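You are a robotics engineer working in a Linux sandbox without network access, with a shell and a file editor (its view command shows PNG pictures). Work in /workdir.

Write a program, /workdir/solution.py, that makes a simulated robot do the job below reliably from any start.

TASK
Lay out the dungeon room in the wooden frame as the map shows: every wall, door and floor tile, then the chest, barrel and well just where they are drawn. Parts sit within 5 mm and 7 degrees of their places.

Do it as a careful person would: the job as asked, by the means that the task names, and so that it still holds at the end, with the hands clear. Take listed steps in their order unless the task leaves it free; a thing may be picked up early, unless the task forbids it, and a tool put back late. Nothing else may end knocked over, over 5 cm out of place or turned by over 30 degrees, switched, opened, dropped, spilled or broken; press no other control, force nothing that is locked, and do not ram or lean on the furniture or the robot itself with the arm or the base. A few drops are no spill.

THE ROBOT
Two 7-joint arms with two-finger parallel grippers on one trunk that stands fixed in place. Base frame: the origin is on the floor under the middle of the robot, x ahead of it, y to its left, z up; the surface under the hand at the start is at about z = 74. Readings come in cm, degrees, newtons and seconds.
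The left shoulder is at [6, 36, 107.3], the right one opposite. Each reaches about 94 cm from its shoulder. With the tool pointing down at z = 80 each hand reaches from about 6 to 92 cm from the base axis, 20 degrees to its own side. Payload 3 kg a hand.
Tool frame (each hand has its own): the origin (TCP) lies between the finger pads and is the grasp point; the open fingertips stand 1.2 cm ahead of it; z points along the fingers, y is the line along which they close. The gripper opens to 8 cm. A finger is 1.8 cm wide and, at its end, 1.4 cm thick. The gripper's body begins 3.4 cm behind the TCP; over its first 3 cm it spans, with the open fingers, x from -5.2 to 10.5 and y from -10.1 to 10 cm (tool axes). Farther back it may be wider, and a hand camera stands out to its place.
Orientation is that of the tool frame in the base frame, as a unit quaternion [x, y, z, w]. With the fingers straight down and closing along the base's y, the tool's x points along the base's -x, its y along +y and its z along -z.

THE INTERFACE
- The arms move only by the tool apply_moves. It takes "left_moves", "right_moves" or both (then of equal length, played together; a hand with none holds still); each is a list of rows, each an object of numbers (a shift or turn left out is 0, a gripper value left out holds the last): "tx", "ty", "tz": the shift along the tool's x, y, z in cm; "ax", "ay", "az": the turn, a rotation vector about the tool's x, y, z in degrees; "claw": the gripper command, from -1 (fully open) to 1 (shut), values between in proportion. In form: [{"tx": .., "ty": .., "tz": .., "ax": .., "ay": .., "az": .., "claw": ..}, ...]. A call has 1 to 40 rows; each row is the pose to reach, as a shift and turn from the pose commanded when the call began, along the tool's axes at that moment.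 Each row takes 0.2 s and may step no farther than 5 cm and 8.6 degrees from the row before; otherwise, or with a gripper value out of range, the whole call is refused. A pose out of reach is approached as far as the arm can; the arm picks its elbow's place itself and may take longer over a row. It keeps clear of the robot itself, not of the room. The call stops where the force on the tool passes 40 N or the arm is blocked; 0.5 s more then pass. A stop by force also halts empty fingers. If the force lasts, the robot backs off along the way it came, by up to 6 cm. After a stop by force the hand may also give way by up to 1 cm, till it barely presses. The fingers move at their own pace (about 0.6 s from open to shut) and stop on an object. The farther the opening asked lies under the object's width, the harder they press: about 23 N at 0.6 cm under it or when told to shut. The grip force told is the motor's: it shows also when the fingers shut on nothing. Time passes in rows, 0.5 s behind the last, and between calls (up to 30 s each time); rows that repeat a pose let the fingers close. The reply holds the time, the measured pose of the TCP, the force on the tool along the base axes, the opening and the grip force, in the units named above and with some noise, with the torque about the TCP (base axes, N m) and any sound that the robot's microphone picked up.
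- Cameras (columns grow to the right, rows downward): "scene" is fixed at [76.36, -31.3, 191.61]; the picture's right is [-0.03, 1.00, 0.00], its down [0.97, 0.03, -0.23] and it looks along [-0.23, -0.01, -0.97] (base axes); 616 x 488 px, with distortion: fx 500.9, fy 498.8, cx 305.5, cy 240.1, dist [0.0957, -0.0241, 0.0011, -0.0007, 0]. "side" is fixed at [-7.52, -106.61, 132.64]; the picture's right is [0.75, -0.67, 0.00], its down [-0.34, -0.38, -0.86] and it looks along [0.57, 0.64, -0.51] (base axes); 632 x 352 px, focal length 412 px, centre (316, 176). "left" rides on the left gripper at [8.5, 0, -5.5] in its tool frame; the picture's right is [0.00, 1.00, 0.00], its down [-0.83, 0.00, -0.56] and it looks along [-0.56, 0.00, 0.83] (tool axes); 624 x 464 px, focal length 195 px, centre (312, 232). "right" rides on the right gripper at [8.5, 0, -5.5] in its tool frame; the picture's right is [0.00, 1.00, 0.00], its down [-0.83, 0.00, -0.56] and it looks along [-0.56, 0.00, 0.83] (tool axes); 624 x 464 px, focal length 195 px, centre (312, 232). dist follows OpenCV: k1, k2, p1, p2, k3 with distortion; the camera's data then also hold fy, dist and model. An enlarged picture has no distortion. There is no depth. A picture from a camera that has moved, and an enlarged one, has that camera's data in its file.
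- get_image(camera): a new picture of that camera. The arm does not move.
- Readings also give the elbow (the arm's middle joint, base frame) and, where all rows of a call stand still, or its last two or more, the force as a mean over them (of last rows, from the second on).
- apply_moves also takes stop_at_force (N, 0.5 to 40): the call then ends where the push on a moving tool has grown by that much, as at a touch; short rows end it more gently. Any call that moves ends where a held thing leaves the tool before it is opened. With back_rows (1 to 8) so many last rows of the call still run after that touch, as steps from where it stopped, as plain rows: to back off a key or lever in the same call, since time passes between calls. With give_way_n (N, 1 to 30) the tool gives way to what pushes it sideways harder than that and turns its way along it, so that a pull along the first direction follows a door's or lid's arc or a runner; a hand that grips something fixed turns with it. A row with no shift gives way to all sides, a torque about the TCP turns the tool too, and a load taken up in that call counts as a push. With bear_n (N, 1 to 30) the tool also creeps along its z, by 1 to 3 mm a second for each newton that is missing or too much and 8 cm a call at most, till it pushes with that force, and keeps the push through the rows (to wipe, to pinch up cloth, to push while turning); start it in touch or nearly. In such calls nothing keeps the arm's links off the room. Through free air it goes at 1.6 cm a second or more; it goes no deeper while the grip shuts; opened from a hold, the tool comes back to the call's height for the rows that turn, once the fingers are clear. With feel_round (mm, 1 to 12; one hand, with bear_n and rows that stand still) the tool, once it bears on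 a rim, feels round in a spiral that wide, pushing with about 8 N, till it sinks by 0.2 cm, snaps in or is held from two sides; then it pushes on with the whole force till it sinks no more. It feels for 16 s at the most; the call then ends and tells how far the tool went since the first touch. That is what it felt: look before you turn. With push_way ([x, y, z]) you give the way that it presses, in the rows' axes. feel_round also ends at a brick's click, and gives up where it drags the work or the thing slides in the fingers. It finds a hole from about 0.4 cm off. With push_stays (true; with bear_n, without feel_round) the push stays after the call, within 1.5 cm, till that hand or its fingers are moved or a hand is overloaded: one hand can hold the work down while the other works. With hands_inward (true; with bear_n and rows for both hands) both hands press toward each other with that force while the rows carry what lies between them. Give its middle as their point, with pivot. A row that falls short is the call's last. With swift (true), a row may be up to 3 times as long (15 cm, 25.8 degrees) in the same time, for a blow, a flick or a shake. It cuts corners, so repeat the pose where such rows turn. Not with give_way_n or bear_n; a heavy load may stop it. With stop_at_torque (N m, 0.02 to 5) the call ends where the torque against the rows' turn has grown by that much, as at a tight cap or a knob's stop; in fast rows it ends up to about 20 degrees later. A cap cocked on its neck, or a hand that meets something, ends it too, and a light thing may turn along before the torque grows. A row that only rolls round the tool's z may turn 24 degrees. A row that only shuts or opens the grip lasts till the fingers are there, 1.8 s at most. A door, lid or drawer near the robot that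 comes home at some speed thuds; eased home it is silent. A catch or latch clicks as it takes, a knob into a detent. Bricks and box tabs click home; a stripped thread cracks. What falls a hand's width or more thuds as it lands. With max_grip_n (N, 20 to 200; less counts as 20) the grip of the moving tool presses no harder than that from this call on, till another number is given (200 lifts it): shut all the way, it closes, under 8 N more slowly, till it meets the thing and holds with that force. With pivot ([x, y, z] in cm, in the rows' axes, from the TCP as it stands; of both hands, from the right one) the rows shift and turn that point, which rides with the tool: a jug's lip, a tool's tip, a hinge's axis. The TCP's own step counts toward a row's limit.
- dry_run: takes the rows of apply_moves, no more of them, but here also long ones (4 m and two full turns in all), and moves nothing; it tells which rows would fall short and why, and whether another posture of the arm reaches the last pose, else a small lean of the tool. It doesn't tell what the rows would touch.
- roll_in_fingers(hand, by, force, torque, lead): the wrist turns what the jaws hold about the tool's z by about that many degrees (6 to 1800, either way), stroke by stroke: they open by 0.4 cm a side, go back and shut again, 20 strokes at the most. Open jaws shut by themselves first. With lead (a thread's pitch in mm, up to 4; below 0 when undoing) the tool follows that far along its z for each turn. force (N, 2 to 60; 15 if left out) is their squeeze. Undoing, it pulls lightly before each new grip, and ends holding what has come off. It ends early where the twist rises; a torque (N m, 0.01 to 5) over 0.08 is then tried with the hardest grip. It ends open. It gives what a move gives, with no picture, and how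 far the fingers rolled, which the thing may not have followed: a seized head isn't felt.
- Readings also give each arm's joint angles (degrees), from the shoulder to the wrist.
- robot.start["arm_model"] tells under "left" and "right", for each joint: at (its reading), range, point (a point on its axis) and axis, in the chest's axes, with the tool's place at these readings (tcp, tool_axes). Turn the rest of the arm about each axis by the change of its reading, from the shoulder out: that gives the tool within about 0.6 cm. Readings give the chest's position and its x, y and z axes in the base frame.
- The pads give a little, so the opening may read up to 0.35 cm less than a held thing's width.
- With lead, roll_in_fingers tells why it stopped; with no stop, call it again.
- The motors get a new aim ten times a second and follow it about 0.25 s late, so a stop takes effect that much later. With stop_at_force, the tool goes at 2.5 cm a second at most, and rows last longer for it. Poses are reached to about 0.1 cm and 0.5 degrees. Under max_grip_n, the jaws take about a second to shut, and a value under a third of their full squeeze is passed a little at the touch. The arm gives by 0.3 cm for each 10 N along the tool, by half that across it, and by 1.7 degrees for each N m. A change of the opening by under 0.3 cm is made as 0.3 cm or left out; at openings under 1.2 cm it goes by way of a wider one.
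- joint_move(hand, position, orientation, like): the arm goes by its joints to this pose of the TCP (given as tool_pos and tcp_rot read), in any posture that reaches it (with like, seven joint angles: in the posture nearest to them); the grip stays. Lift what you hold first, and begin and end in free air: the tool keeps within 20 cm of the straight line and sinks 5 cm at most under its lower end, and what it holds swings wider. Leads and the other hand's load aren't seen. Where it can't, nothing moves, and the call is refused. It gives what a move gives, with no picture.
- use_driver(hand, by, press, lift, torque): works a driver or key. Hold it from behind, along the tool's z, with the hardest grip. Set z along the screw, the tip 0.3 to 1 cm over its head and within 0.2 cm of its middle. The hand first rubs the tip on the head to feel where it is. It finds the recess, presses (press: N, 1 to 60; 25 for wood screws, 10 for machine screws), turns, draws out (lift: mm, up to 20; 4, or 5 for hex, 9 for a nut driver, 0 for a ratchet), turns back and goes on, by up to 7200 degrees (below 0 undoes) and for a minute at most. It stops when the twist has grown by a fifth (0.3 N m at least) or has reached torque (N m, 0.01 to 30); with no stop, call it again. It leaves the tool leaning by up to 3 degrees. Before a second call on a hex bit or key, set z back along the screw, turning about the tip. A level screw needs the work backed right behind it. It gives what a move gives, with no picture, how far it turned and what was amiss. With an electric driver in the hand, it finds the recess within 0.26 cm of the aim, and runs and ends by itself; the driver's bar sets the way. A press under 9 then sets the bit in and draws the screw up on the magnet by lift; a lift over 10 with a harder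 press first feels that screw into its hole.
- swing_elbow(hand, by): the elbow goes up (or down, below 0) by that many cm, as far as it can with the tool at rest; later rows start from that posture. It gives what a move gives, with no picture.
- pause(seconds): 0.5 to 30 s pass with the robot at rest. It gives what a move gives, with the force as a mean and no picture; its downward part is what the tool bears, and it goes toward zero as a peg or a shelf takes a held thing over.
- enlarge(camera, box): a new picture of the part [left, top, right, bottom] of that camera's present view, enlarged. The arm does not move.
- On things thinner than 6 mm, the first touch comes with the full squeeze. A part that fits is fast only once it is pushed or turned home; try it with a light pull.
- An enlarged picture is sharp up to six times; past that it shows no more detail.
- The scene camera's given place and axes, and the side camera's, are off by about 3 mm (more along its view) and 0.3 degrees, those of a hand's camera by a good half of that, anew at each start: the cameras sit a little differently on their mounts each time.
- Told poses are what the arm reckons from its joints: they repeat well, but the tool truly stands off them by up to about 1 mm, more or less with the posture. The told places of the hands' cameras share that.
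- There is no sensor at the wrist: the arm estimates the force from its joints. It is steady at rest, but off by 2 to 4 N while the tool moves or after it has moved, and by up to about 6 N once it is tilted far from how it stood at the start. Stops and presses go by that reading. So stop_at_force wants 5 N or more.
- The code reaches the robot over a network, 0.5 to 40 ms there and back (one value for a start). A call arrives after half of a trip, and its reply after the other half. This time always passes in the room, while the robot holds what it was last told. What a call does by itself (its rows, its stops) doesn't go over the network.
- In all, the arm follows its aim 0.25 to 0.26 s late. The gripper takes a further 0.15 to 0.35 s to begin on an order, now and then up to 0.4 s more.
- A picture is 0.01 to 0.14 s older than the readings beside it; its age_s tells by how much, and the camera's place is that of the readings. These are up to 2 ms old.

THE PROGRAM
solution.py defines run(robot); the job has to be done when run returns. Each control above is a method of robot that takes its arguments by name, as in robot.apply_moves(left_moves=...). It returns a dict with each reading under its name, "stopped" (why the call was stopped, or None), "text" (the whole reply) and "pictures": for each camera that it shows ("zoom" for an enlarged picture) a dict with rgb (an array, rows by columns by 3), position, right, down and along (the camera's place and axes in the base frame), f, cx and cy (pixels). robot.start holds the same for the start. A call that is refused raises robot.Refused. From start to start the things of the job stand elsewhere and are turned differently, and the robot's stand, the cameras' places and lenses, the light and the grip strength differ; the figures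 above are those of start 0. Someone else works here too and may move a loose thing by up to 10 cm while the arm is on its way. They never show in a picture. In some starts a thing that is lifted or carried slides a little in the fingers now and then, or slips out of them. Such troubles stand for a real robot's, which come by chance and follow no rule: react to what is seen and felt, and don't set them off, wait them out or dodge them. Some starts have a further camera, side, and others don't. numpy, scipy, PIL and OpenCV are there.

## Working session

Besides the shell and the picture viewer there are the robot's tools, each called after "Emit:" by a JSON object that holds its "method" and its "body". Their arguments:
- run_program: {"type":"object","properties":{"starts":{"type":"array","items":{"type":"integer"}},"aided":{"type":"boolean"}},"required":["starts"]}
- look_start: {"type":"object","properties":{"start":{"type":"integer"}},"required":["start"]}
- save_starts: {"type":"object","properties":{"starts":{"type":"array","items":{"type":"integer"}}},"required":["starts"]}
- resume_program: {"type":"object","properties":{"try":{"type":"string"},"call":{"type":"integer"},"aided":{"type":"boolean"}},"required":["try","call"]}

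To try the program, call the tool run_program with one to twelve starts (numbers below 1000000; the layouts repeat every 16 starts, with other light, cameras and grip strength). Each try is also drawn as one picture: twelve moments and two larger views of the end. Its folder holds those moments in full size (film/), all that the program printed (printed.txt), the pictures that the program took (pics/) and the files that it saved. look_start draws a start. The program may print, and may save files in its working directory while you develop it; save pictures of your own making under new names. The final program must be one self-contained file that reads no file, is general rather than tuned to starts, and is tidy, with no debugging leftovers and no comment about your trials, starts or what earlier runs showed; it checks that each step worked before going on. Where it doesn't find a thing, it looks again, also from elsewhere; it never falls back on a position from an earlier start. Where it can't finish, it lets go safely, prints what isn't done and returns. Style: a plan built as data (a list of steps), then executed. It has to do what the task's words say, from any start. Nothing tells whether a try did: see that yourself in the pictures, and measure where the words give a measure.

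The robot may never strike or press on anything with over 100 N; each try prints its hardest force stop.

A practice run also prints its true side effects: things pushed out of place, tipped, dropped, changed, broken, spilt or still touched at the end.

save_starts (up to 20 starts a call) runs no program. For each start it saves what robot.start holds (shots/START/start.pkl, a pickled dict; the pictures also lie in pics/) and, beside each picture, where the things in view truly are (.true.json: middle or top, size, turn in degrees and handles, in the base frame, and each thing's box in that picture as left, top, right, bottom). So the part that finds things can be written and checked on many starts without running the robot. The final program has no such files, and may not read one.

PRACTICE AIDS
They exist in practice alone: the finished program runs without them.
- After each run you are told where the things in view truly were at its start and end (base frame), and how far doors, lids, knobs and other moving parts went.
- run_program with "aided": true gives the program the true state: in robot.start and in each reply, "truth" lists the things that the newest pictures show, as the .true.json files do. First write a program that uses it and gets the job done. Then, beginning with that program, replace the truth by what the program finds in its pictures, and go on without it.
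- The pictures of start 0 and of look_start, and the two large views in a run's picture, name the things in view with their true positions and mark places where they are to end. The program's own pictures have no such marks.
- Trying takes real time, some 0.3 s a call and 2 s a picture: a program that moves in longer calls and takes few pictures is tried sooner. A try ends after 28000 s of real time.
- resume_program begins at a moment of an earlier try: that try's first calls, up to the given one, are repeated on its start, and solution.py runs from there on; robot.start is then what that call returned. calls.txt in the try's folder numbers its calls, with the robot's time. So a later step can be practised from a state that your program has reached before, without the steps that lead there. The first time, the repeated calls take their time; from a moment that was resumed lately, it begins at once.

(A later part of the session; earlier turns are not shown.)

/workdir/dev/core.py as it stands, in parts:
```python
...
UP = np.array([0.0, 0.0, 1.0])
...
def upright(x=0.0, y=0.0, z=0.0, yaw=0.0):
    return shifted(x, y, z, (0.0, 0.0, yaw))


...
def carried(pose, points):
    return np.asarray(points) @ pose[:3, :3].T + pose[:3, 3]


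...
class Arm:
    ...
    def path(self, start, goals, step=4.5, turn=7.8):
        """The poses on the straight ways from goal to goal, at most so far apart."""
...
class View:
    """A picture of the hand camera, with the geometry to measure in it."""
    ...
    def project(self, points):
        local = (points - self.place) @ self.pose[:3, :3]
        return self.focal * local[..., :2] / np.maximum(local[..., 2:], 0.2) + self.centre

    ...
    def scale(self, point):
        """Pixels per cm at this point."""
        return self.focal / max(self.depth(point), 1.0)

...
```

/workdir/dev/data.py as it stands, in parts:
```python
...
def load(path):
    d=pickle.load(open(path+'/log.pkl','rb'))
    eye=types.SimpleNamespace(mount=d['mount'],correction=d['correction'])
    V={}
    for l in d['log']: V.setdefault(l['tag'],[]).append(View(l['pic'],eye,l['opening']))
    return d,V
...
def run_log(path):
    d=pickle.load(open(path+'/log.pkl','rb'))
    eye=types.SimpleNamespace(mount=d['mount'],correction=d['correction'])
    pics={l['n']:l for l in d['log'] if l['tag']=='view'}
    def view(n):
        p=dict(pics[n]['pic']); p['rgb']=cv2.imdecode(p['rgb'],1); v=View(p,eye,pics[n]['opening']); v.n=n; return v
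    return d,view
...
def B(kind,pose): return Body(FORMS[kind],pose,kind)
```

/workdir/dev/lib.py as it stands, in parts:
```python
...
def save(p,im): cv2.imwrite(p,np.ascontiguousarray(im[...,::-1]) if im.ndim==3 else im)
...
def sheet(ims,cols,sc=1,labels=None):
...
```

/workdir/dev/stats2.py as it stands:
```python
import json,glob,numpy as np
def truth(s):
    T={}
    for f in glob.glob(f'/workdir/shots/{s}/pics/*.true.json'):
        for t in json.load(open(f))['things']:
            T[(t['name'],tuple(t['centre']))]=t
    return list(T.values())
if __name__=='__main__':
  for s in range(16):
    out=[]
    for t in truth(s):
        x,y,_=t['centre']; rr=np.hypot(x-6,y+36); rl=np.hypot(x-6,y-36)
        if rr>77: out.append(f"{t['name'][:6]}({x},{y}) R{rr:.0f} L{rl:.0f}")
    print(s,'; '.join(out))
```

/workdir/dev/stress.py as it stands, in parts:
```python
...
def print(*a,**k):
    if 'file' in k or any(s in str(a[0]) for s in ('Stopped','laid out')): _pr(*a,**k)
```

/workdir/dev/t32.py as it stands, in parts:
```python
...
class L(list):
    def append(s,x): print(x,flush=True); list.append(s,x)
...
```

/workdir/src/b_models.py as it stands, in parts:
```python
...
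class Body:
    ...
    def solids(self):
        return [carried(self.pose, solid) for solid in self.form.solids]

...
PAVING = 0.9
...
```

Emit:
{"method": "run_program", "body": {"starts": [139,140,141,142,144,145,146,147,148,149]}}

```text
start 139: the program ran to its end; ended at 774 s after 449 calls; force stops 0; side effects: none; picture: runs/038_start139/film.png
truly, at the start (base frame, cm): flagstone tile middle [52.8, -20.4, 74.4], turned 84.0 degrees; iron grate tile middle [45.2, -70.6, 74.4], turned -105.0 degrees; flagstone tile middle [42.5, -34.7, 74.4], turned -174.0 degrees; flagstone tile middle [63.3, -81.7, 74.4], turned -12.0 degrees; straight wall tile middle [57.6, -8.6, 76.9], turned -125.0 degrees; double door corner tile middle [38.1, -44.2, 76.9], turned -14.0 degrees; blind corner tile middle [41.3, -4.0, 76.9], turned -153.0 degrees; straight wall tile middle [49.1, -61.5, 76.9], turned -101.0 degrees; straight wall tile middle [44.1, -21.8, 76.9], turned 164.0 degrees; door wall tile middle [60.5, -61.0, 76.9], turned 22.0 degrees; straight wall tile middle [73.6, -17.4, 76.9], turned 11.0 degrees; straight wall tile middle [59.1, -52.9, 76.9], turned 109.0 degrees; straight wall tile middle [82.5, -7.1, 76.9], turned 82.0 degrees; blind corner tile middle [72.7, -63.7, 76.9], turned -33.0 degrees; door wall tile middle [63.1, -0.5, 76.9], turned -79.0 degrees; blind corner tile middle [71.9, -75.2, 76.9], turned 123.0 degrees
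truly, at the end (base frame, cm): flagstone tile middle [63.8, -34.4, 75.3], turned 90.0 degrees; iron grate tile middle [63.7, -39.6, 75.3], turned -90.0 degrees; flagstone tile middle [58.7, -34.4, 75.3], turned -90.0 degrees; flagstone tile middle [58.7, -39.6, 75.3], turned 0.0 degrees; straight wall tile middle [63.7, -29.4, 77.8], turned 0.0 degrees; double door corner tile middle [68.9, -29.4, 77.8], turned -90.0 degrees; blind corner tile middle [53.6, -29.5, 77.8], turned 0.0 degrees; straight wall tile middle [58.7, -44.7, 77.8], turned 180.0 degrees; straight wall tile middle [58.7, -29.4, 77.8], turned 0.0 degrees; door wall tile middle [63.8, -44.7, 77.8], turned -180.0 degrees; straight wall tile middle [68.9, -34.6, 77.8], turned -90.0 degrees; straight wall tile middle [68.8, -39.7, 77.8], turned -90.0 degrees; straight wall tile middle [53.6, -39.7, 77.8], turned 90.0 degrees; blind corner tile middle [68.9, -44.7, 77.8], turned -180.0 degrees; door wall tile middle [53.6, -34.7, 77.8], turned 90.0 degrees; blind corner tile middle [53.6, -44.8, 77.8], turned 90.0 degrees
the wall at (2.5, 7.6): the wall slipped out of the fingers
The room is laid out.

start 140: the program ran to its end; ended at 699 s after 427 calls; force stops 0; side effects: none; picture: runs/038_start140/film.png
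truly, at the start (base frame, cm): flagstone tile middle [78.9, -9.4, 74.4], turned -51.0 degrees; iron grate tile middle [69.1, -61.5, 74.4], turned 99.0 degrees; flagstone tile middle [52.1, -11.9, 74.4], turned -137.0 degrees; flagstone tile middle [40.6, -76.7, 74.4], turned 49.0 degrees; straight wall tile middle [67.4, 5.4, 76.9], turned 9.0 degrees; double door corner tile middle [35.4, -62.7, 76.9], turned -155.0 degrees; blind corner tile middle [54.0, -1.0, 76.9], turned 46.0 degrees; straight wall tile middle [54.9, -59.1, 76.9], turned -147.0 degrees; straight wall tile middle [41.2, -21.0, 76.9], turned -26.0 degrees; door wall tile middle [59.1, -82.0, 76.9], turned 10.0 degrees; straight wall tile middle [65.8, -19.4, 76.9], turned 79.0 degrees; straight wall tile middle [35.2, -49.7, 76.9], turned -75.0 degrees; straight wall tile middle [86.9, 2.0, 76.9], turned -142.0 degrees; blind corner tile middle [55.0, -70.8, 76.9], turned 149.0 degrees; door wall tile middle [39.8, -5.2, 76.9], turned -129.0 degrees; blind corner tile middle [75.6, -72.5, 76.9], turned 74.0 degrees
truly, at the end (base frame, cm): flagstone tile middle [58.7, -39.6, 75.3], turned 0.0 degrees; iron grate tile middle [63.8, -39.6, 75.3], turned 90.0 degrees; flagstone tile middle [63.8, -34.5, 75.3], turned -180.0 degrees; flagstone tile middle [58.7, -34.5, 75.3], turned 90.0 degrees; straight wall tile middle [58.6, -29.3, 77.8], turned 0.0 degrees; double door corner tile middle [68.8, -29.4, 77.8], turned -89.0 degrees; blind corner tile middle [53.5, -29.4, 77.8], turned -1.0 degrees; straight wall tile middle [68.9, -39.6, 77.8], turned -89.0 degrees; straight wall tile middle [63.7, -29.4, 77.8], turned 0.0 degrees; door wall tile middle [53.6, -34.5, 77.8], turned 90.0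 degrees; straight wall tile middle [68.9, -34.5, 77.8], turned -89.0 degrees; straight wall tile middle [58.7, -44.7, 77.8], turned -179.0 degrees; straight wall tile middle [53.6, -39.6, 77.8], turned 90.0 degrees; blind corner tile middle [68.9, -44.7, 77.8], turned -179.0 degrees; door wall tile middle [63.8, -44.7, 77.8], turned -179.0 degrees; blind corner tile middle [53.6, -44.7, 77.8], turned 90.0 degrees
the wall at (-2.5, 7.6): the wall is not where it was seen
The room is laid out.

start 141: the program ran to its end; ended at 688 s after 410 calls; force stops 0; side effects: none; picture: runs/038_start141/film.png
truly, at the start (base frame, cm): flagstone tile middle [73.1, -21.0, 74.4], turned -82.0 degrees; iron grate tile middle [33.3, -44.3, 74.4], turned -4.0 degrees; flagstone tile middle [37.1, -11.7, 74.4], turned -80.0 degrees; flagstone tile middle [73.1, -58.0, 74.4], turned -7.0 degrees; straight wall tile middle [73.1, -8.6, 76.9], turned -11.0 degrees; double door corner tile middle [46.1, -69.4, 76.9], turned -172.0 degrees; blind corner tile middle [78.9, -0.5, 76.9], turned -25.0 degrees; straight wall tile middle [64.4, -74.5, 76.9], turned 107.0 degrees; straight wall tile middle [51.3, -14.4, 76.9], turned 174.0 degrees; door wall tile middle [85.1, -70.8, 76.9], turned -145.0 degrees; straight wall tile middle [38.5, -25.6, 76.9], turned 127.0 degrees; straight wall tile middle [44.5, -46.3, 76.9], turned 103.0 degrees; straight wall tile middle [61.3, -7.9, 76.9], turned -164.0 degrees; blind corner tile middle [56.2, -59.3, 76.9], turned -167.0 degrees; door wall tile middle [56.8, 8.6, 76.9], turned 91.0 degrees; blind corner tile middle [64.5, -60.8, 76.9], turned 12.0 degrees
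truly, at the end (base frame, cm): flagstone tile middle [58.8, -34.5, 75.3], turned -89.0 degrees; iron grate tile middle [63.9, -39.6, 75.3], turned -90.0 degrees; flagstone tile middle [63.9, -34.5, 75.3], turned -90.0 degrees; flagstone tile middle [58.8, -39.6, 75.3], turned -90.0 degrees; straight wall tile middle [69.0, -34.5, 77.8], turned -90.0 degrees; double door corner tile middle [68.9, -29.4, 77.8], turned -90.0 degrees; blind corner tile middle [53.7, -29.3, 77.8], turned 0.0 degrees; straight wall tile middle [53.6, -39.5, 77.8], turned 90.0 degrees; straight wall tile middle [58.7, -44.7, 77.8], turned -180.0 degrees; door wall tile middle [53.7, -34.4, 77.8], turned 90.0 degrees; straight wall tile middle [58.7, -29.3, 77.8], turned 0.0 degrees; straight wall tile middle [69.0, -39.6, 77.8], turned -90.0 degrees; straight wall tile middle [63.8, -29.4, 77.8], turned 0.0 degrees; blind corner tile middle [68.9, -44.7, 77.8], turned -180.0 degrees; door wall tile middle [63.8, -44.7, 77.8], turned -180.0 degrees; blind corner tile middle [53.6, -44.6, 77.8], turned 90.0 degrees
The room is laid out.

start 142: the program ran to its end; ended at 892 s after 544 calls; force stops 0; side effects: none; picture: runs/038_start142/film.png
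truly, at the start (base frame, cm): flagstone tile middle [37.3, -39.0, 74.4], turned -141.0 degrees; iron grate tile middle [43.7, -53.2, 74.4], turned -37.0 degrees; flagstone tile middle [67.1, -12.5, 74.4], turned 166.0 degrees; flagstone tile middle [54.1, -49.1, 74.4], turned 29.0 degrees; straight wall tile middle [74.0, 4.4, 76.9], turned -155.0 degrees; double door corner tile middle [65.2, -49.0, 76.9], turned -158.0 degrees; blind corner tile middle [80.6, 13.2, 76.9], turned -132.0 degrees; straight wall tile middle [42.7, -67.1, 76.9], turned -70.0 degrees; straight wall tile middle [44.7, -11.2, 76.9], turned 46.0 degrees; door wall tile middle [56.3, -70.4, 76.9], turned 103.0 degrees; straight wall tile middle [55.0, -17.1, 76.9], turned 90.0 degrees; straight wall tile middle [75.5, -59.7, 76.9], turned -65.0 degrees; straight wall tile middle [61.6, 7.0, 76.9], turned -176.0 degrees; blind corner tile middle [61.3, -57.9, 76.9], turned 69.0 degrees; door wall tile middle [52.4, 2.3, 76.9], turned -137.0 degrees; blind corner tile middle [76.4, -68.4, 76.9], turned -32.0 degrees
truly, at the end (base frame, cm): flagstone tile middle [58.8, -34.7, 75.3], turned -180.0 degrees; iron grate tile middle [63.9, -34.7, 75.3], turned 0.0 degrees; flagstone tile middle [63.8, -29.6, 75.3], turned -180.0 degrees; flagstone tile middle [58.7, -29.5, 75.3], turned 90.0 degrees; straight wall tile middle [58.6, -24.4, 77.8], turned 0.0 degrees; double door corner tile middle [68.8, -24.4, 77.8], turned -90.0 degrees; blind corner tile middle [53.5, -24.4, 77.8], turned 0.0 degrees; straight wall tile middle [58.8, -39.8, 77.8], turned -180.0 degrees; straight wall tile middle [63.7, -24.4, 77.8], turned 0.0 degrees; door wall tile middle [63.9, -39.8, 77.8], turned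 -180.0 degrees; straight wall tile middle [68.9, -34.6, 77.8], turned -90.0 degrees; straight wall tile middle [53.6, -34.6, 77.8], turned 90.0 degrees; straight wall tile middle [68.9, -29.5, 77.8], turned -90.0 degrees; blind corner tile middle [69.0, -39.6, 77.8], turned -180.0 degrees; door wall tile middle [53.6, -29.5, 77.8], turned 90.0 degrees; blind corner tile middle [53.7, -39.7, 77.8], turned 90.0 degrees
the wall at (-2.5, -7.6): the wall slipped out of the fingers
the wall at (-7.6, -2.5): the wall slipped out of the fingers
the door corner at (7.6, 7.6): the door corner slipped out of the fingers
the barrel at (-2.6, 2.6): the barrel is not where it was seen
The room is laid out.

start 144: the program ran to its end; ended at 860 s after 535 calls; force stops 0; side effects: none; picture: runs/038_start144/film.png
truly, at the start (base frame, cm): flagstone tile middle [62.7, -14.5, 74.4], turned 11.0 degrees; iron grate tile middle [40.9, -48.1, 74.4], turned 131.0 degrees; flagstone tile middle [51.7, -17.5, 74.4], turned -11.0 degrees; flagstone tile middle [76.3, -63.0, 74.4], turned 100.0 degrees; straight wall tile middle [63.5, -5.9, 76.9], turned -167.0 degrees; double door corner tile middle [50.8, -55.4, 76.9], turned 133.0 degrees; blind corner tile middle [38.4, -10.9, 76.9], turned -160.0 degrees; straight wall tile middle [41.7, -37.6, 76.9], turned -90.0 degrees; straight wall tile middle [47.6, 9.8, 76.9], turned -176.0 degrees; door wall tile middle [52.0, -70.4, 76.9], turned 39.0 degrees; straight wall tile middle [41.1, -25.0, 76.9], turned -88.0 degrees; straight wall tile middle [34.4, -73.1, 76.9], turned -121.0 degrees; straight wall tile middle [59.0, 11.0, 76.9], turned 130.0 degrees; blind corner tile middle [66.3, -54.9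, 76.9], turned 29.0 degrees; door wall tile middle [76.6, 1.7, 76.9], turned 119.0 degrees; blind corner tile middle [30.6, -44.7, 76.9], turned -159.0 degrees
truly, at the end (base frame, cm): flagstone tile middle [58.7, -39.7, 75.3], turned -90.0 degrees; iron grate tile middle [63.7, -39.6, 75.3], turned 90.0 degrees; flagstone tile middle [63.9, -34.5, 75.3], turned 0.0 degrees; flagstone tile middle [58.8, -34.6, 75.3], turned 90.0 degrees; straight wall tile middle [58.7, -44.8, 77.8], turned -180.0 degrees; double door corner tile middle [68.9, -29.4, 77.8], turned -89.0 degrees; blind corner tile middle [53.6, -44.6, 77.8], turned 90.0 degrees; straight wall tile middle [68.8, -39.6, 77.8], turned -90.0 degrees; straight wall tile middle [58.7, -29.4, 77.8], turned 1.0 degrees; door wall tile middle [63.7, -44.8, 77.8], turned -180.0 degrees; straight wall tile middle [69.0, -34.5, 77.8], turned -90.0 degrees; straight wall tile middle [53.5, -39.5, 77.8], turned 90.0 degrees; straight wall tile middle [63.8, -29.4, 77.8], turned 1.0 degrees; blind corner tile middle [68.8, -44.7, 77.8], turned -180.0 degrees; door wall tile middle [53.6, -34.4, 77.8], turned 90.0 degrees; blind corner tile middle [53.6, -29.3, 77.8], turned 0.0 degrees
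the flagstone at (-2.5, -2.5): the flagstone slipped out of the fingers
the door at (2.5, -7.6): something by the door has moved
the wall at (-7.6, -2.5): the wall slipped out of the fingers
the well at (-2.6, -2.6): the well slipped out of the fingers
The room is laid out.

start 145: the program ran to its end; ended at 881 s after 522 calls; force stops 0; side effects: none; picture: runs/038_start145/film.png
truly, at the start (base frame, cm): flagstone tile middle [46.6, -6.3, 74.4], turned -153.0 degrees; iron grate tile middle [61.6, -61.0, 74.4], turned -155.0 degrees; flagstone tile middle [65.4, -2.5, 74.4], turned -115.0 degrees; flagstone tile middle [51.3, -55.4, 74.4], turned 145.0 degrees; straight wall tile middle [40.8, -27.4, 76.9], turned 59.0 degrees; double door corner tile middle [52.6, -81.1, 76.9], turned -170.0 degrees; blind corner tile middle [57.7, -16.1, 76.9], turned 86.0 degrees; straight wall tile middle [65.6, -77.9, 76.9], turned 146.0 degrees; straight wall tile middle [41.4, -16.5, 76.9], turned 167.0 degrees; door wall tile middle [41.4, -70.4, 76.9], turned -157.0 degrees; straight wall tile middle [70.4, -18.6, 76.9], turned -163.0 degrees; straight wall tile middle [45.1, -38.3, 76.9], turned 83.0 degrees; straight wall tile middle [77.2, 3.4, 76.9], turned -66.0 degrees; blind corner tile middle [74.8, -83.2, 76.9], turned -36.0 degrees; door wall tile middle [37.2, -5.5, 76.9], turned 143.0 degrees; blind corner tile middle [76.6, -70.2, 76.9], turned -118.0 degrees
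truly, at the end (base frame, cm): flagstone tile middle [63.7, -39.6, 75.3], turned -180.0 degrees; iron grate tile middle [68.8, -39.6, 75.3], turned -179.0 degrees; flagstone tile middle [63.7, -34.5, 75.3], turned -90.0 degrees; flagstone tile middle [68.8, -34.5, 75.3], turned -180.0 degrees; straight wall tile middle [68.8, -29.4, 77.8], turned 0.0 degrees; double door corner tile middle [73.9, -29.3, 77.8], turned -90.0 degrees; blind corner tile middle [73.8, -44.6, 77.8], turned -180.0 degrees; straight wall tile middle [63.7, -44.7, 77.8], turned -180.0 degrees; straight wall tile middle [63.7, -29.4, 77.8], turned 0.0 degrees; door wall tile middle [68.7, -44.7, 77.8], turned -180.0 degrees; straight wall tile middle [73.8, -39.5, 77.8], turned -89.0 degrees; straight wall tile middle [73.9, -34.5, 77.8], turned -90.0 degrees; straight wall tile middle [58.6, -39.5, 77.8], turned 90.0 degrees; blind corner tile middle [58.6, -29.3, 77.8], turned 0.0 degrees; door wall tile middle [58.6, -34.5, 77.8], turned 90.0 degrees; blind corner tile middle [58.6, -44.6, 77.8], turned 90.0 degrees
the wall at (2.5, 7.6): the wall slipped out of the fingers
the door corner at (7.6, 7.6): the door corner slipped out of the fingers
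picking up what fell: the door corner is let go on its edge or side
the door corner at (7.6, 7.6): the door corner is not where it was left
The room is laid out.

start 146: the program ran to its end; ended at 695 s after 413 calls; force stops 0; side effects: none; picture: runs/038_start146/film.png
truly, at the start (base frame, cm): flagstone tile middle [36.4, -18.1, 74.4], turned -144.0 degrees; iron grate tile middle [39.7, -32.6, 74.4], turned -113.0 degrees; flagstone tile middle [55.1, 8.2, 74.4], turned 21.0 degrees; flagstone tile middle [74.5, -79.7, 74.4], turned -24.0 degrees; straight wall tile middle [63.6, 5.8, 76.9], turned -131.0 degrees; double door corner tile middle [54.3, -75.6, 76.9], turned 84.0 degrees; blind corner tile middle [70.3, -19.5, 76.9], turned -2.0 degrees; straight wall tile middle [38.5, -74.9, 76.9], turned -57.0 degrees; straight wall tile middle [47.3, -7.6, 76.9], turned -174.0 degrees; door wall tile middle [51.6, -87.1, 76.9], turned 12.0 degrees; straight wall tile middle [58.9, -17.0, 76.9], turned 59.0 degrees; straight wall tile middle [66.2, -67.7, 76.9], turned 162.0 degrees; straight wall tile middle [82.4, -0.3, 76.9], turned -25.0 degrees; blind corner tile middle [42.5, -57.0, 76.9], turned 9.0 degrees; door wall tile middle [47.7, 4.6, 76.9], turned 179.0 degrees; blind corner tile middle [56.1, -58.7, 76.9], turned -32.0 degrees
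truly, at the end (base frame, cm): flagstone tile middle [63.8, -34.5, 75.3], turned -179.0 degrees; iron grate tile middle [63.7, -39.7, 75.3], turned -90.0 degrees; flagstone tile middle [58.7, -34.5, 75.3], turned 0.0 degrees; flagstone tile middle [58.7, -39.7, 75.3], turned 90.0 degrees; straight wall tile middle [63.8, -29.4, 77.8], turned 0.0 degrees; double door corner tile middle [68.8, -29.3, 77.8], turned -90.0 degrees; blind corner tile middle [53.5, -29.5, 77.8], turned 0.0 degrees; straight wall tile middle [58.7, -29.4, 77.8], turned 0.0 degrees; straight wall tile middle [68.9, -34.4, 77.8], turned -90.0 degrees; door wall tile middle [53.5, -34.5, 77.8], turned 90.0 degrees; straight wall tile middle [68.8, -39.5, 77.8], turned -90.0 degrees; straight wall tile middle [58.7, -44.8, 77.8], turned 180.0 degrees; straight wall tile middle [53.6, -39.6, 77.8], turned 90.0 degrees; blind corner tile middle [53.5, -44.7, 77.8], turned 90.0 degrees; door wall tile middle [63.7, -44.8, 77.8], turned 180.0 degrees; blind corner tile middle [68.8, -44.6, 77.8], turned -180.0 degrees
The room is laid out.

start 147: the program ran to its end; ended at 701 s after 433 calls; force stops 0; side effects: none; picture: runs/038_start147/film.png
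truly, at the start (base frame, cm): flagstone tile middle [76.7, -5.3, 74.4], turned -90.0 degrees; iron grate tile middle [61.6, -72.0, 74.4], turned -114.0 degrees; flagstone tile middle [39.9, 2.3, 74.4], turned -132.0 degrees; flagstone tile middle [45.3, -37.0, 74.4], turned 26.0 degrees; straight wall tile middle [68.2, 2.5, 76.9], turned -140.0 degrees; double door corner tile middle [84.3, -72.1, 76.9], turned 2.0 degrees; blind corner tile middle [57.9, -9.7, 76.9], turned -95.0 degrees; straight wall tile middle [46.7, -51.5, 76.9], turned -142.0 degrees; straight wall tile middle [53.7, 10.3, 76.9], turned -90.0 degrees; door wall tile middle [62.2, -53.0, 76.9], turned 37.0 degrees; straight wall tile middle [49.7, -6.1, 76.9], turned -90.0 degrees; straight wall tile middle [72.3, -56.8, 76.9], turned 4.0 degrees; straight wall tile middle [43.2, -16.4, 76.9], turned -100.0 degrees; blind corner tile middle [47.1, -73.9, 76.9], turned -59.0 degrees; door wall tile middle [73.7, -16.1, 76.9], turned 36.0 degrees; blind corner tile middle [53.1, -62.0, 76.9], turned -50.0 degrees
truly, at the end (base frame, cm): flagstone tile middle [58.7, -34.6, 75.3], turned -90.0 degrees; iron grate tile middle [63.8, -34.7, 75.3], turned -90.0 degrees; flagstone tile middle [58.8, -29.5, 75.3], turned -90.0 degrees; flagstone tile middle [63.9, -29.5, 75.3], turned 0.0 degrees; straight wall tile middle [58.7, -24.4, 77.8], turned 0.0 degrees; double door corner tile middle [68.9, -24.4, 77.8], turned -90.0 degrees; blind corner tile middle [53.6, -39.6, 77.8], turned 90.0 degrees; straight wall tile middle [68.9, -34.6, 77.8], turned -90.0 degrees; straight wall tile middle [53.6, -34.6, 77.8], turned 90.0 degrees; door wall tile middle [63.7, -39.8, 77.8], turned 180.0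 degrees; straight wall tile middle [58.7, -39.7, 77.8], turned 180.0 degrees; straight wall tile middle [63.8, -24.4, 77.8], turned 0.0 degrees; straight wall tile middle [69.0, -29.5, 77.8], turned -90.0 degrees; blind corner tile middle [53.7, -24.4, 77.8], turned 0.0 degrees; door wall tile middle [53.6, -29.5, 77.8], turned 90.0 degrees; blind corner tile middle [68.8, -39.7, 77.8], turned 180.0 degrees
the flagstone at (-2.5, -2.5): the flagstone slipped out of the fingers
The room is laid out.

start 148: the program ran to its end; ended at 998 s after 596 calls; force stops 0; side effects: none; picture: runs/038_start148/film.png
truly, at the start (base frame, cm): flagstone tile middle [40.0, -41.5, 74.4], turned 19.0 degrees; iron grate tile middle [49.2, -60.0, 74.4], turned 164.0 degrees; flagstone tile middle [68.4, -14.6, 74.4], turned -152.0 degrees; flagstone tile middle [34.9, -65.0, 74.4], turned -41.0 degrees; straight wall tile middle [42.5, -25.9, 76.9], turned -39.0 degrees; double door corner tile middle [61.8, -53.9, 76.9], turned -13.0 degrees; blind corner tile middle [71.1, 7.5, 76.9], turned 167.0 degrees; straight wall tile middle [70.8, -61.4, 76.9], turned 176.0 degrees; straight wall tile middle [78.8, -6.3, 76.9], turned -3.0 degrees; door wall tile middle [59.3, -84.2, 76.9], turned -101.0 degrees; straight wall tile middle [37.8, -11.0, 76.9], turned -48.0 degrees; straight wall tile middle [80.8, -74.2, 76.9], turned 59.0 degrees; straight wall tile middle [60.3, -5.7, 76.9], turned 22.0 degrees; blind corner tile middle [41.0, -50.5, 76.9], turned -61.0 degrees; door wall tile middle [52.3, 8.7, 76.9], turned -63.0 degrees; blind corner tile middle [68.5, -70.2, 76.9], turned 43.0 degrees
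truly, at the end (base frame, cm): flagstone tile middle [63.8, -34.6, 75.3], turned 90.0 degrees; iron grate tile middle [63.8, -39.6, 75.3], turned -90.0 degrees; flagstone tile middle [58.7, -39.7, 75.3], turned 90.0 degrees; flagstone tile middle [58.7, -34.5, 75.3], turned 0.0 degrees; straight wall tile middle [58.7, -29.4, 77.8], turned 0.0 degrees; double door corner tile middle [68.8, -29.5, 77.8], turned -90.0 degrees; blind corner tile middle [53.6, -29.5, 77.8], turned 0.0 degrees; straight wall tile middle [68.9, -39.7, 77.8], turned -90.0 degrees; straight wall tile middle [63.7, -29.4, 77.8], turned 0.0 degrees; door wall tile middle [63.8, -44.7, 77.8], turned -180.0 degrees; straight wall tile middle [58.7, -44.8, 77.8], turned -180.0 degrees; straight wall tile middle [53.6, -39.7, 77.8], turned 90.0 degrees; straight wall tile middle [68.9, -34.6, 77.8], turned -90.0 degrees; blind corner tile middle [53.6, -44.8, 77.8], turned 90.0 degrees; door wall tile middle [53.6, -34.6, 77.8], turned 90.0 degrees; blind corner tile middle [68.9, -44.8, 77.8], turned 180.0 degrees
the flagstone at (2.5, 2.5): the flagstone slipped out of the fingers
the grate at (2.5, -2.5): the grate slipped out of the fingers
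the flagstone at (-2.5, -2.5): the flagstone was not between the fingers
the wall at (7.6, -2.5): the wall slipped out of the fingers
the wall at (7.6, 2.5): the wall slipped out of the fingers
The room is laid out.

start 149: the program ran to its end; ended at 1004 s after 592 calls; force stops 0; side effects: none; picture: runs/038_start149/film.png
truly, at the start (base frame, cm): flagstone tile middle [48.4, -31.0, 74.4], turned -3.0 degrees; iron grate tile middle [57.1, -57.0, 74.4], turned -20.0 degrees; flagstone tile middle [77.0, -17.1, 74.4], turned -151.0 degrees; flagstone tile middle [70.1, -54.7, 74.4], turned 64.0 degrees; straight wall tile middle [46.0, -41.0, 76.9], turned -49.0 degrees; double door corner tile middle [81.6, -72.6, 76.9], turned 12.0 degrees; blind corner tile middle [65.1, -18.6, 76.9], turned 46.0 degrees; straight wall tile middle [66.9, -77.0, 76.9], turned -171.0 degrees; straight wall tile middle [39.6, -9.7, 76.9], turned 177.0 degrees; door wall tile middle [45.0, -52.9, 76.9], turned -180.0 degrees; straight wall tile middle [69.6, 4.4, 76.9], turned -172.0 degrees; straight wall tile middle [68.8, -68.5, 76.9], turned -37.0 degrees; straight wall tile middle [61.4, 10.0, 76.9], turned -87.0 degrees; blind corner tile middle [79.2, -58.1, 76.9], turned -14.0 degrees; door wall tile middle [85.7, -0.1, 76.9], turned 146.0 degrees; blind corner tile middle [57.0, -80.9, 76.9], turned -137.0 degrees
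truly, at the end (base frame, cm): flagstone tile middle [63.7, -39.6, 75.3], turned -180.0 degrees; iron grate tile middle [68.8, -39.6, 75.3], turned -90.0 degrees; flagstone tile middle [68.9, -34.5, 75.3], turned -180.0 degrees; flagstone tile middle [63.8, -34.5, 75.3], turned 90.0 degrees; straight wall tile middle [73.9, -39.6, 77.8], turned -90.0 degrees; double door corner tile middle [73.8, -29.4, 77.8], turned -90.0 degrees; blind corner tile middle [58.6, -44.7, 77.8], turned 90.0 degrees; straight wall tile middle [63.7, -44.7, 77.8], turned 180.0 degrees; straight wall tile middle [68.7, -29.3, 77.8], turned 0.0 degrees; door wall tile middle [68.8, -44.7, 77.8], turned 180.0 degrees; straight wall tile middle [74.0, -34.5, 77.8], turned -90.0 degrees; straight wall tile middle [58.6, -39.6, 77.8], turned 90.0 degrees; straight wall tile middle [63.6, -29.3, 77.8], turned 0.0 degrees; blind corner tile middle [73.9, -44.7, 77.8], turned 180.0 degrees; door wall tile middle [58.6, -34.5, 77.8], turned 90.0 degrees; blind corner tile middle [58.6, -29.4, 77.8], turned 0.0 degrees
the flagstone at (-2.5, 2.5): the flagstone slipped out of the fingers
the wall at (7.6, 2.5): the wall slipped out of the fingers
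the door at (2.5, -7.6): the door slipped out of the fingers
the wall at (2.5, 7.6): the wall slipped out of the fingers
picking up what fell: the wall is let go on its edge or side
The room is laid out.
```

```bash
cd /workdir; ls runs/038_start139 runs/038_start139/film; ls runs/038_start139/pics | tail -6; python3 -c "
from PIL import Image
import glob
print(Image.open('runs/038_start139/film.png').size)
for f in sorted(glob.glob('runs/038_start139/film/*'))[-4:]:
    try: print(f, Image.open(f).size)
    except Exception as e: print(f)
"; cat dev/t47.py
```

```text
runs/038_start139:
calls.txt
film
film.png
pics
printed.txt
solution.py

runs/038_start139/film:
00_0s.png
01_26s.png
02_56s.png
03_101s.png
04_138s.png
05_180s.png
06_247s.png
07_308s.png
08_383s.png
09_475s.png
10_624s.png
11_774s.png
490_zoom.json
490_zoom.png
492_zoom.json
492_zoom.png
494_zoom.json
494_zoom.png
(1280, 1000)
runs/038_start139/film/08_383s.png (640, 400)
runs/038_start139/film/09_475s.png (640, 400)
runs/038_start139/film/10_624s.png (640, 400)
runs/038_start139/film/11_774s.png (640, 400)
from data import *
ims=[]
for path in sorted(glob.glob('runs/'+sys.argv[1]+'*')):
    try: d,view=run_log(path)
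    except Exception: continue
    l=[l for l in d['log'] if l['tag']=='revise'][-1]
    v=view(l['views'][int(sys.argv[2])]); F=d['frame']
    bs=[B(k,F@upright(x,y,PAVING,yaw)) for k,x,y,yaw in (('chest',2.585,2.585,90),('barrel',-2.585,2.585,0),('well',-2.585,-2.585,0))]
    c=v.project(F[:3,3]+1.5*UP); s=v.scale(F[:3,3]); r=6.2*s; k=400/(2*r)
    M=np.array([[k,0,200-k*c[0]],[0,k,200-k*c[1]]])
    im=cv2.warpAffine((v.rgb*1.3).clip(0,255).astype(np.uint8),M,(400,400),flags=cv2.INTER_CUBIC)
    for b in bs:
        px=v.project(b.solids[0])@M[:,:2].T+M[:,2]
        cv2.polylines(im,[np.round(cv2.convexHull(np.float32(px))*16).astype(np.int32)],True,(255,255,0),1,cv2.LINE_AA,4)
    cv2.putText(im,path[9:],(4,18),0,.6,(0,255,255),2); cv2.line(im,(5,390),(5+int(0.5*s*k),390),(0,255,255),3)
    ims.append(im)
lib.save('dev/o.png',lib.sheet(ims,4,1))
```

View /workdir/runs/038_start145/film.png

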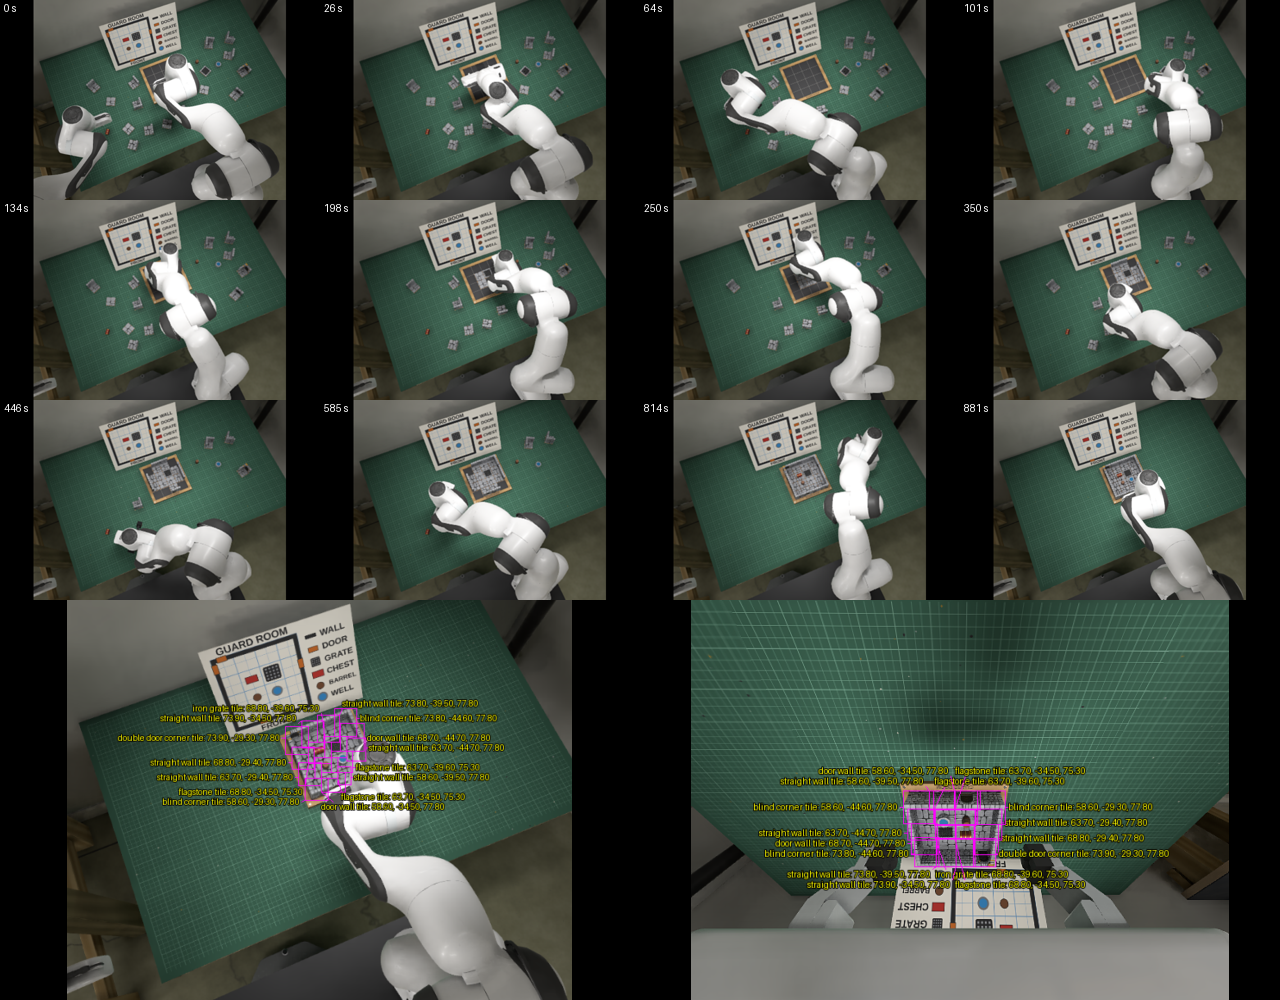

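```bash
cd /workdir; cat runs/038_start139/pics/494_zoom.json; echo; tail -8 runs/038_start139/calls.txt | cut -c1-200; cat runs/038_start139/printed.txt | head; sed -n 1,40p dev/data.py; grep -n "class View" -A45 src/d_view.py | head -90
```

```text
{"position": [67.86, -45.31, 95.68], "right": [-0.7761, -0.6305, -0.001], "down": [-0.5221, 0.6419, 0.5617], "along": [-0.3535, 0.4365, -0.8274], "f": 291.2, "cx": 312.0, "cy": 346.1, "age_s": 0.052}
442 748.1 s enlarge
443 749.0 s apply_moves
444 749.1 s enlarge
445 750.0 s apply_moves
446 750.1 s enlarge
447 751.2 s apply_moves
448 751.2 s enlarge
449 773.6 s apply_moves
the wall at (2.5, 7.6): the wall slipped out of the fingers
The room is laid out.
import sys,glob,pickle,types
sys.path.insert(0,'/workdir/dev')
import numpy as np
np.set_printoptions(suppress=True,linewidth=200)
import lib
from stats2 import truth
src=''.join(open(f).read() for f in sorted(glob.glob('/workdir/src/*.py')))
if open('/workdir/dev/core.py').read()!=src: open('/workdir/dev/core.py','w').write(src)
from core import *
def load(path):
    d=pickle.load(open(path+'/log.pkl','rb'))
    eye=types.SimpleNamespace(mount=d['mount'],correction=d['correction'])
    V={}
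    for l in d['log']: V.setdefault(l['tag'],[]).append(View(l['pic'],eye,l['opening']))
    return d,V
RUNS={int(p.split('start')[-1]):p for p in sorted(glob.glob('/workdir/runs/00[56]_*'))}
KIND={'flagstone tile':'flagstone','iron grate tile':'grate','straight wall tile':'wall','door wall tile':'door','blind corner tile':'corner','double door corner tile':'door corner'}
def run_log(path):
    d=pickle.load(open(path+'/log.pkl','rb'))
    eye=types.SimpleNamespace(mount=d['mount'],correction=d['correction'])
    pics={l['n']:l for l in d['log'] if l['tag']=='view'}
    def view(n):
        p=dict(pics[n]['pic']); p['rgb']=cv2.imdecode(p['rgb'],1); v=View(p,eye,pics[n]['opening']); v.n=n; return v
    return d,view
def drawn(v,bodies=(),gain=1.3,cols=((255,255,0),(255,0,255),(0,255,255))):
    im=(v.rgb*gain*(.6+.4*v.clear[...,None])).clip(0,255).astype(np.uint8)
    for k,b in enumerate(bodies): cv2.drawContours(im,cv2.findContours(v.cover(b.solids),1,1)[0],-1,cols[k%len(cols)],1)
    cv2.putText(im,str(getattr(v,'n','')),(4,24),0,.8,(255,255,0),2)
    return im
def B(kind,pose): return Body(FORMS[kind],pose,kind)
36:class View:
37-    """A picture of the hand camera, with the geometry to measure in it."""
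38-
39-    def __init__(self, picture, eye, opening):
40-        self.rgb = np.asarray(picture["rgb"], np.float32)
41-        self.size = np.array(self.rgb.shape[1::-1])
42-        self.focal = picture["f"]
43-        self.centre = np.array([picture["cx"], picture["cy"]]) - 0.5
44-        self.told = camera_pose(picture)
45-        self.hand = self.told @ inverse(eye.mount)
46-        self.pose = self.told @ eye.correction
47-        self.opening = opening
48-
49-    @property
50-    def place(self):
51-        return self.pose[:3, 3]
52-
53-    def depth(self, points):
54-        return (points - self.place) @ self.pose[:3, 2]
55-
56-    def project(self, points):
57-        local = (points - self.place) @ self.pose[:3, :3]
58-        return self.focal * local[..., :2] / np.maximum(local[..., 2:], 0.2) + self.centre
59-
60-    def rays(self, pixels):
61-        return np.insert((pixels - self.centre) / self.focal, 2, 1.0, axis=-1) @ self.pose[:3, :3].T
62-
63-    def on_level(self, pixels, z):
64-        rays = self.rays(pixels)
65-        return self.place + rays * ((z - self.place[2]) / np.minimum(rays[..., 2:], -0.02))
66-
67-    def scale(self, point):
68-        """Pixels per cm at this point."""
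69-        return self.focal / max(self.depth(point), 1.0)
70-
71-    def shows(self, point):
72-        return self.depth(point) > 3 and (np.abs(self.project(point) / self.size - 0.5) < 0.52).all()
73-
74-    def cover(self, solids):
75-        """The mask of the pixels on which these convex bodies lie."""
76-        mask = np.zeros(self.rgb.shape[:2], np.uint8)
77-        for solid in solids:
78-            if (self.depth(solid) > 0.2).any():
79-                hull = cv2.convexHull(self.project(solid).astype(np.float32))
80-                cv2.fillConvexPoly(mask, np.round(hull * 16).astype(np.int32), 1, shift=4)
81-        return mask
```

```bash
cd /workdir; cat > dev/t60.py <<'E'
from data import *
import json
C={139:(61.23,-37.06),140:(61.22,-37.04),141:(61.31,-37.02),142:(61.28,-32.09),144:(61.24,-37.07),145:(66.23,-37.0),
   146:(61.21,-37.06),147:(61.27,-32.06),148:(61.24,-37.11),149:(66.26,-37.03)}
eye=types.SimpleNamespace(mount=np.eye(4),correction=np.eye(4))
ims=[]
for s,c in C.items():
    fs=sorted(glob.glob(f'runs/038_start{s}/pics/*zoom.png'),key=lambda f:int(f.split('/')[-1].split('_')[0]))
    f=fs[int(sys.argv[1])]
    p=json.load(open(f[:-4]+'.json')); p['rgb']=cv2.imread(f)[...,::-1]
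    v=View(p,eye,8)
    F=upright(c[0],c[1],float(sys.argv[2]),0)
    bs=[B(k,F@upright(x,y,PAVING,yaw)) for k,x,y,yaw in (('chest',2.585,2.585,90),('barrel',-2.585,2.585,0),('well',-2.585,-2.585,0))]
    cc=v.project(F[:3,3]+1.5*UP); sc=v.scale(F[:3,3]); r=7.5*sc; k=400/(2*r)
    M=np.array([[k,0,200-k*cc[0]],[0,k,200-k*cc[1]]])
    im=cv2.warpAffine((v.rgb*1.3).clip(0,255).astype(np.uint8),M,(400,400),flags=cv2.INTER_CUBIC)
    for b in bs:
        px=v.project(b.solids[0])@M[:,:2].T+M[:,2]
        cv2.polylines(im,[np.round(cv2.convexHull(np.float32(px))*16).astype(np.int32)],True,(255,255,0),1,cv2.LINE_AA,4)
    g=carried(F,np.array([[2.55+a*2.5,-2.55+b*2.5,PAVING] for a,b in((1,1),(1,-1),(-1,-1),(-1,1))]))
    cv2.polylines(im,[np.round((v.project(g)@M[:,:2].T+M[:,2])*16).astype(np.int32)],True,(255,0,255),1,cv2.LINE_AA,4)
    cv2.putText(im,str(s),(4,18),0,.6,(0,255,255),2); cv2.line(im,(5,390),(5+int(0.5*sc*k),390),(0,255,255),3)
    ims.append(im)
lib.save('dev/o.png',lib.sheet(ims,4,1))
E
grep -n "^PAVING\|^BOARD\|^BASE" src/*.py; python3 - <<'E'
import sys; sys.path.insert(0,'dev')
from data import *
d,view=run_log(sorted(glob.glob('runs/037*'))[0]); print(d['frame'])
E
```

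```text
src/b_models.py:218:PAVING = 0.9
[[  0.99999936  -0.00113078   0.          61.23605687]
 [  0.00113078   0.99999936   0.         -37.03445032]
 [  0.           0.           1.          75.01620642]
 [  0.           0.           0.           1.        ]]
```

```bash
cd /workdir; python3 dev/t60.py -1 74.95; cp dev/o.png dev/o1.png; python3 dev/t60.py -2 74.95; cp dev/o.png dev/o2.png
```

```text
(no output)
```

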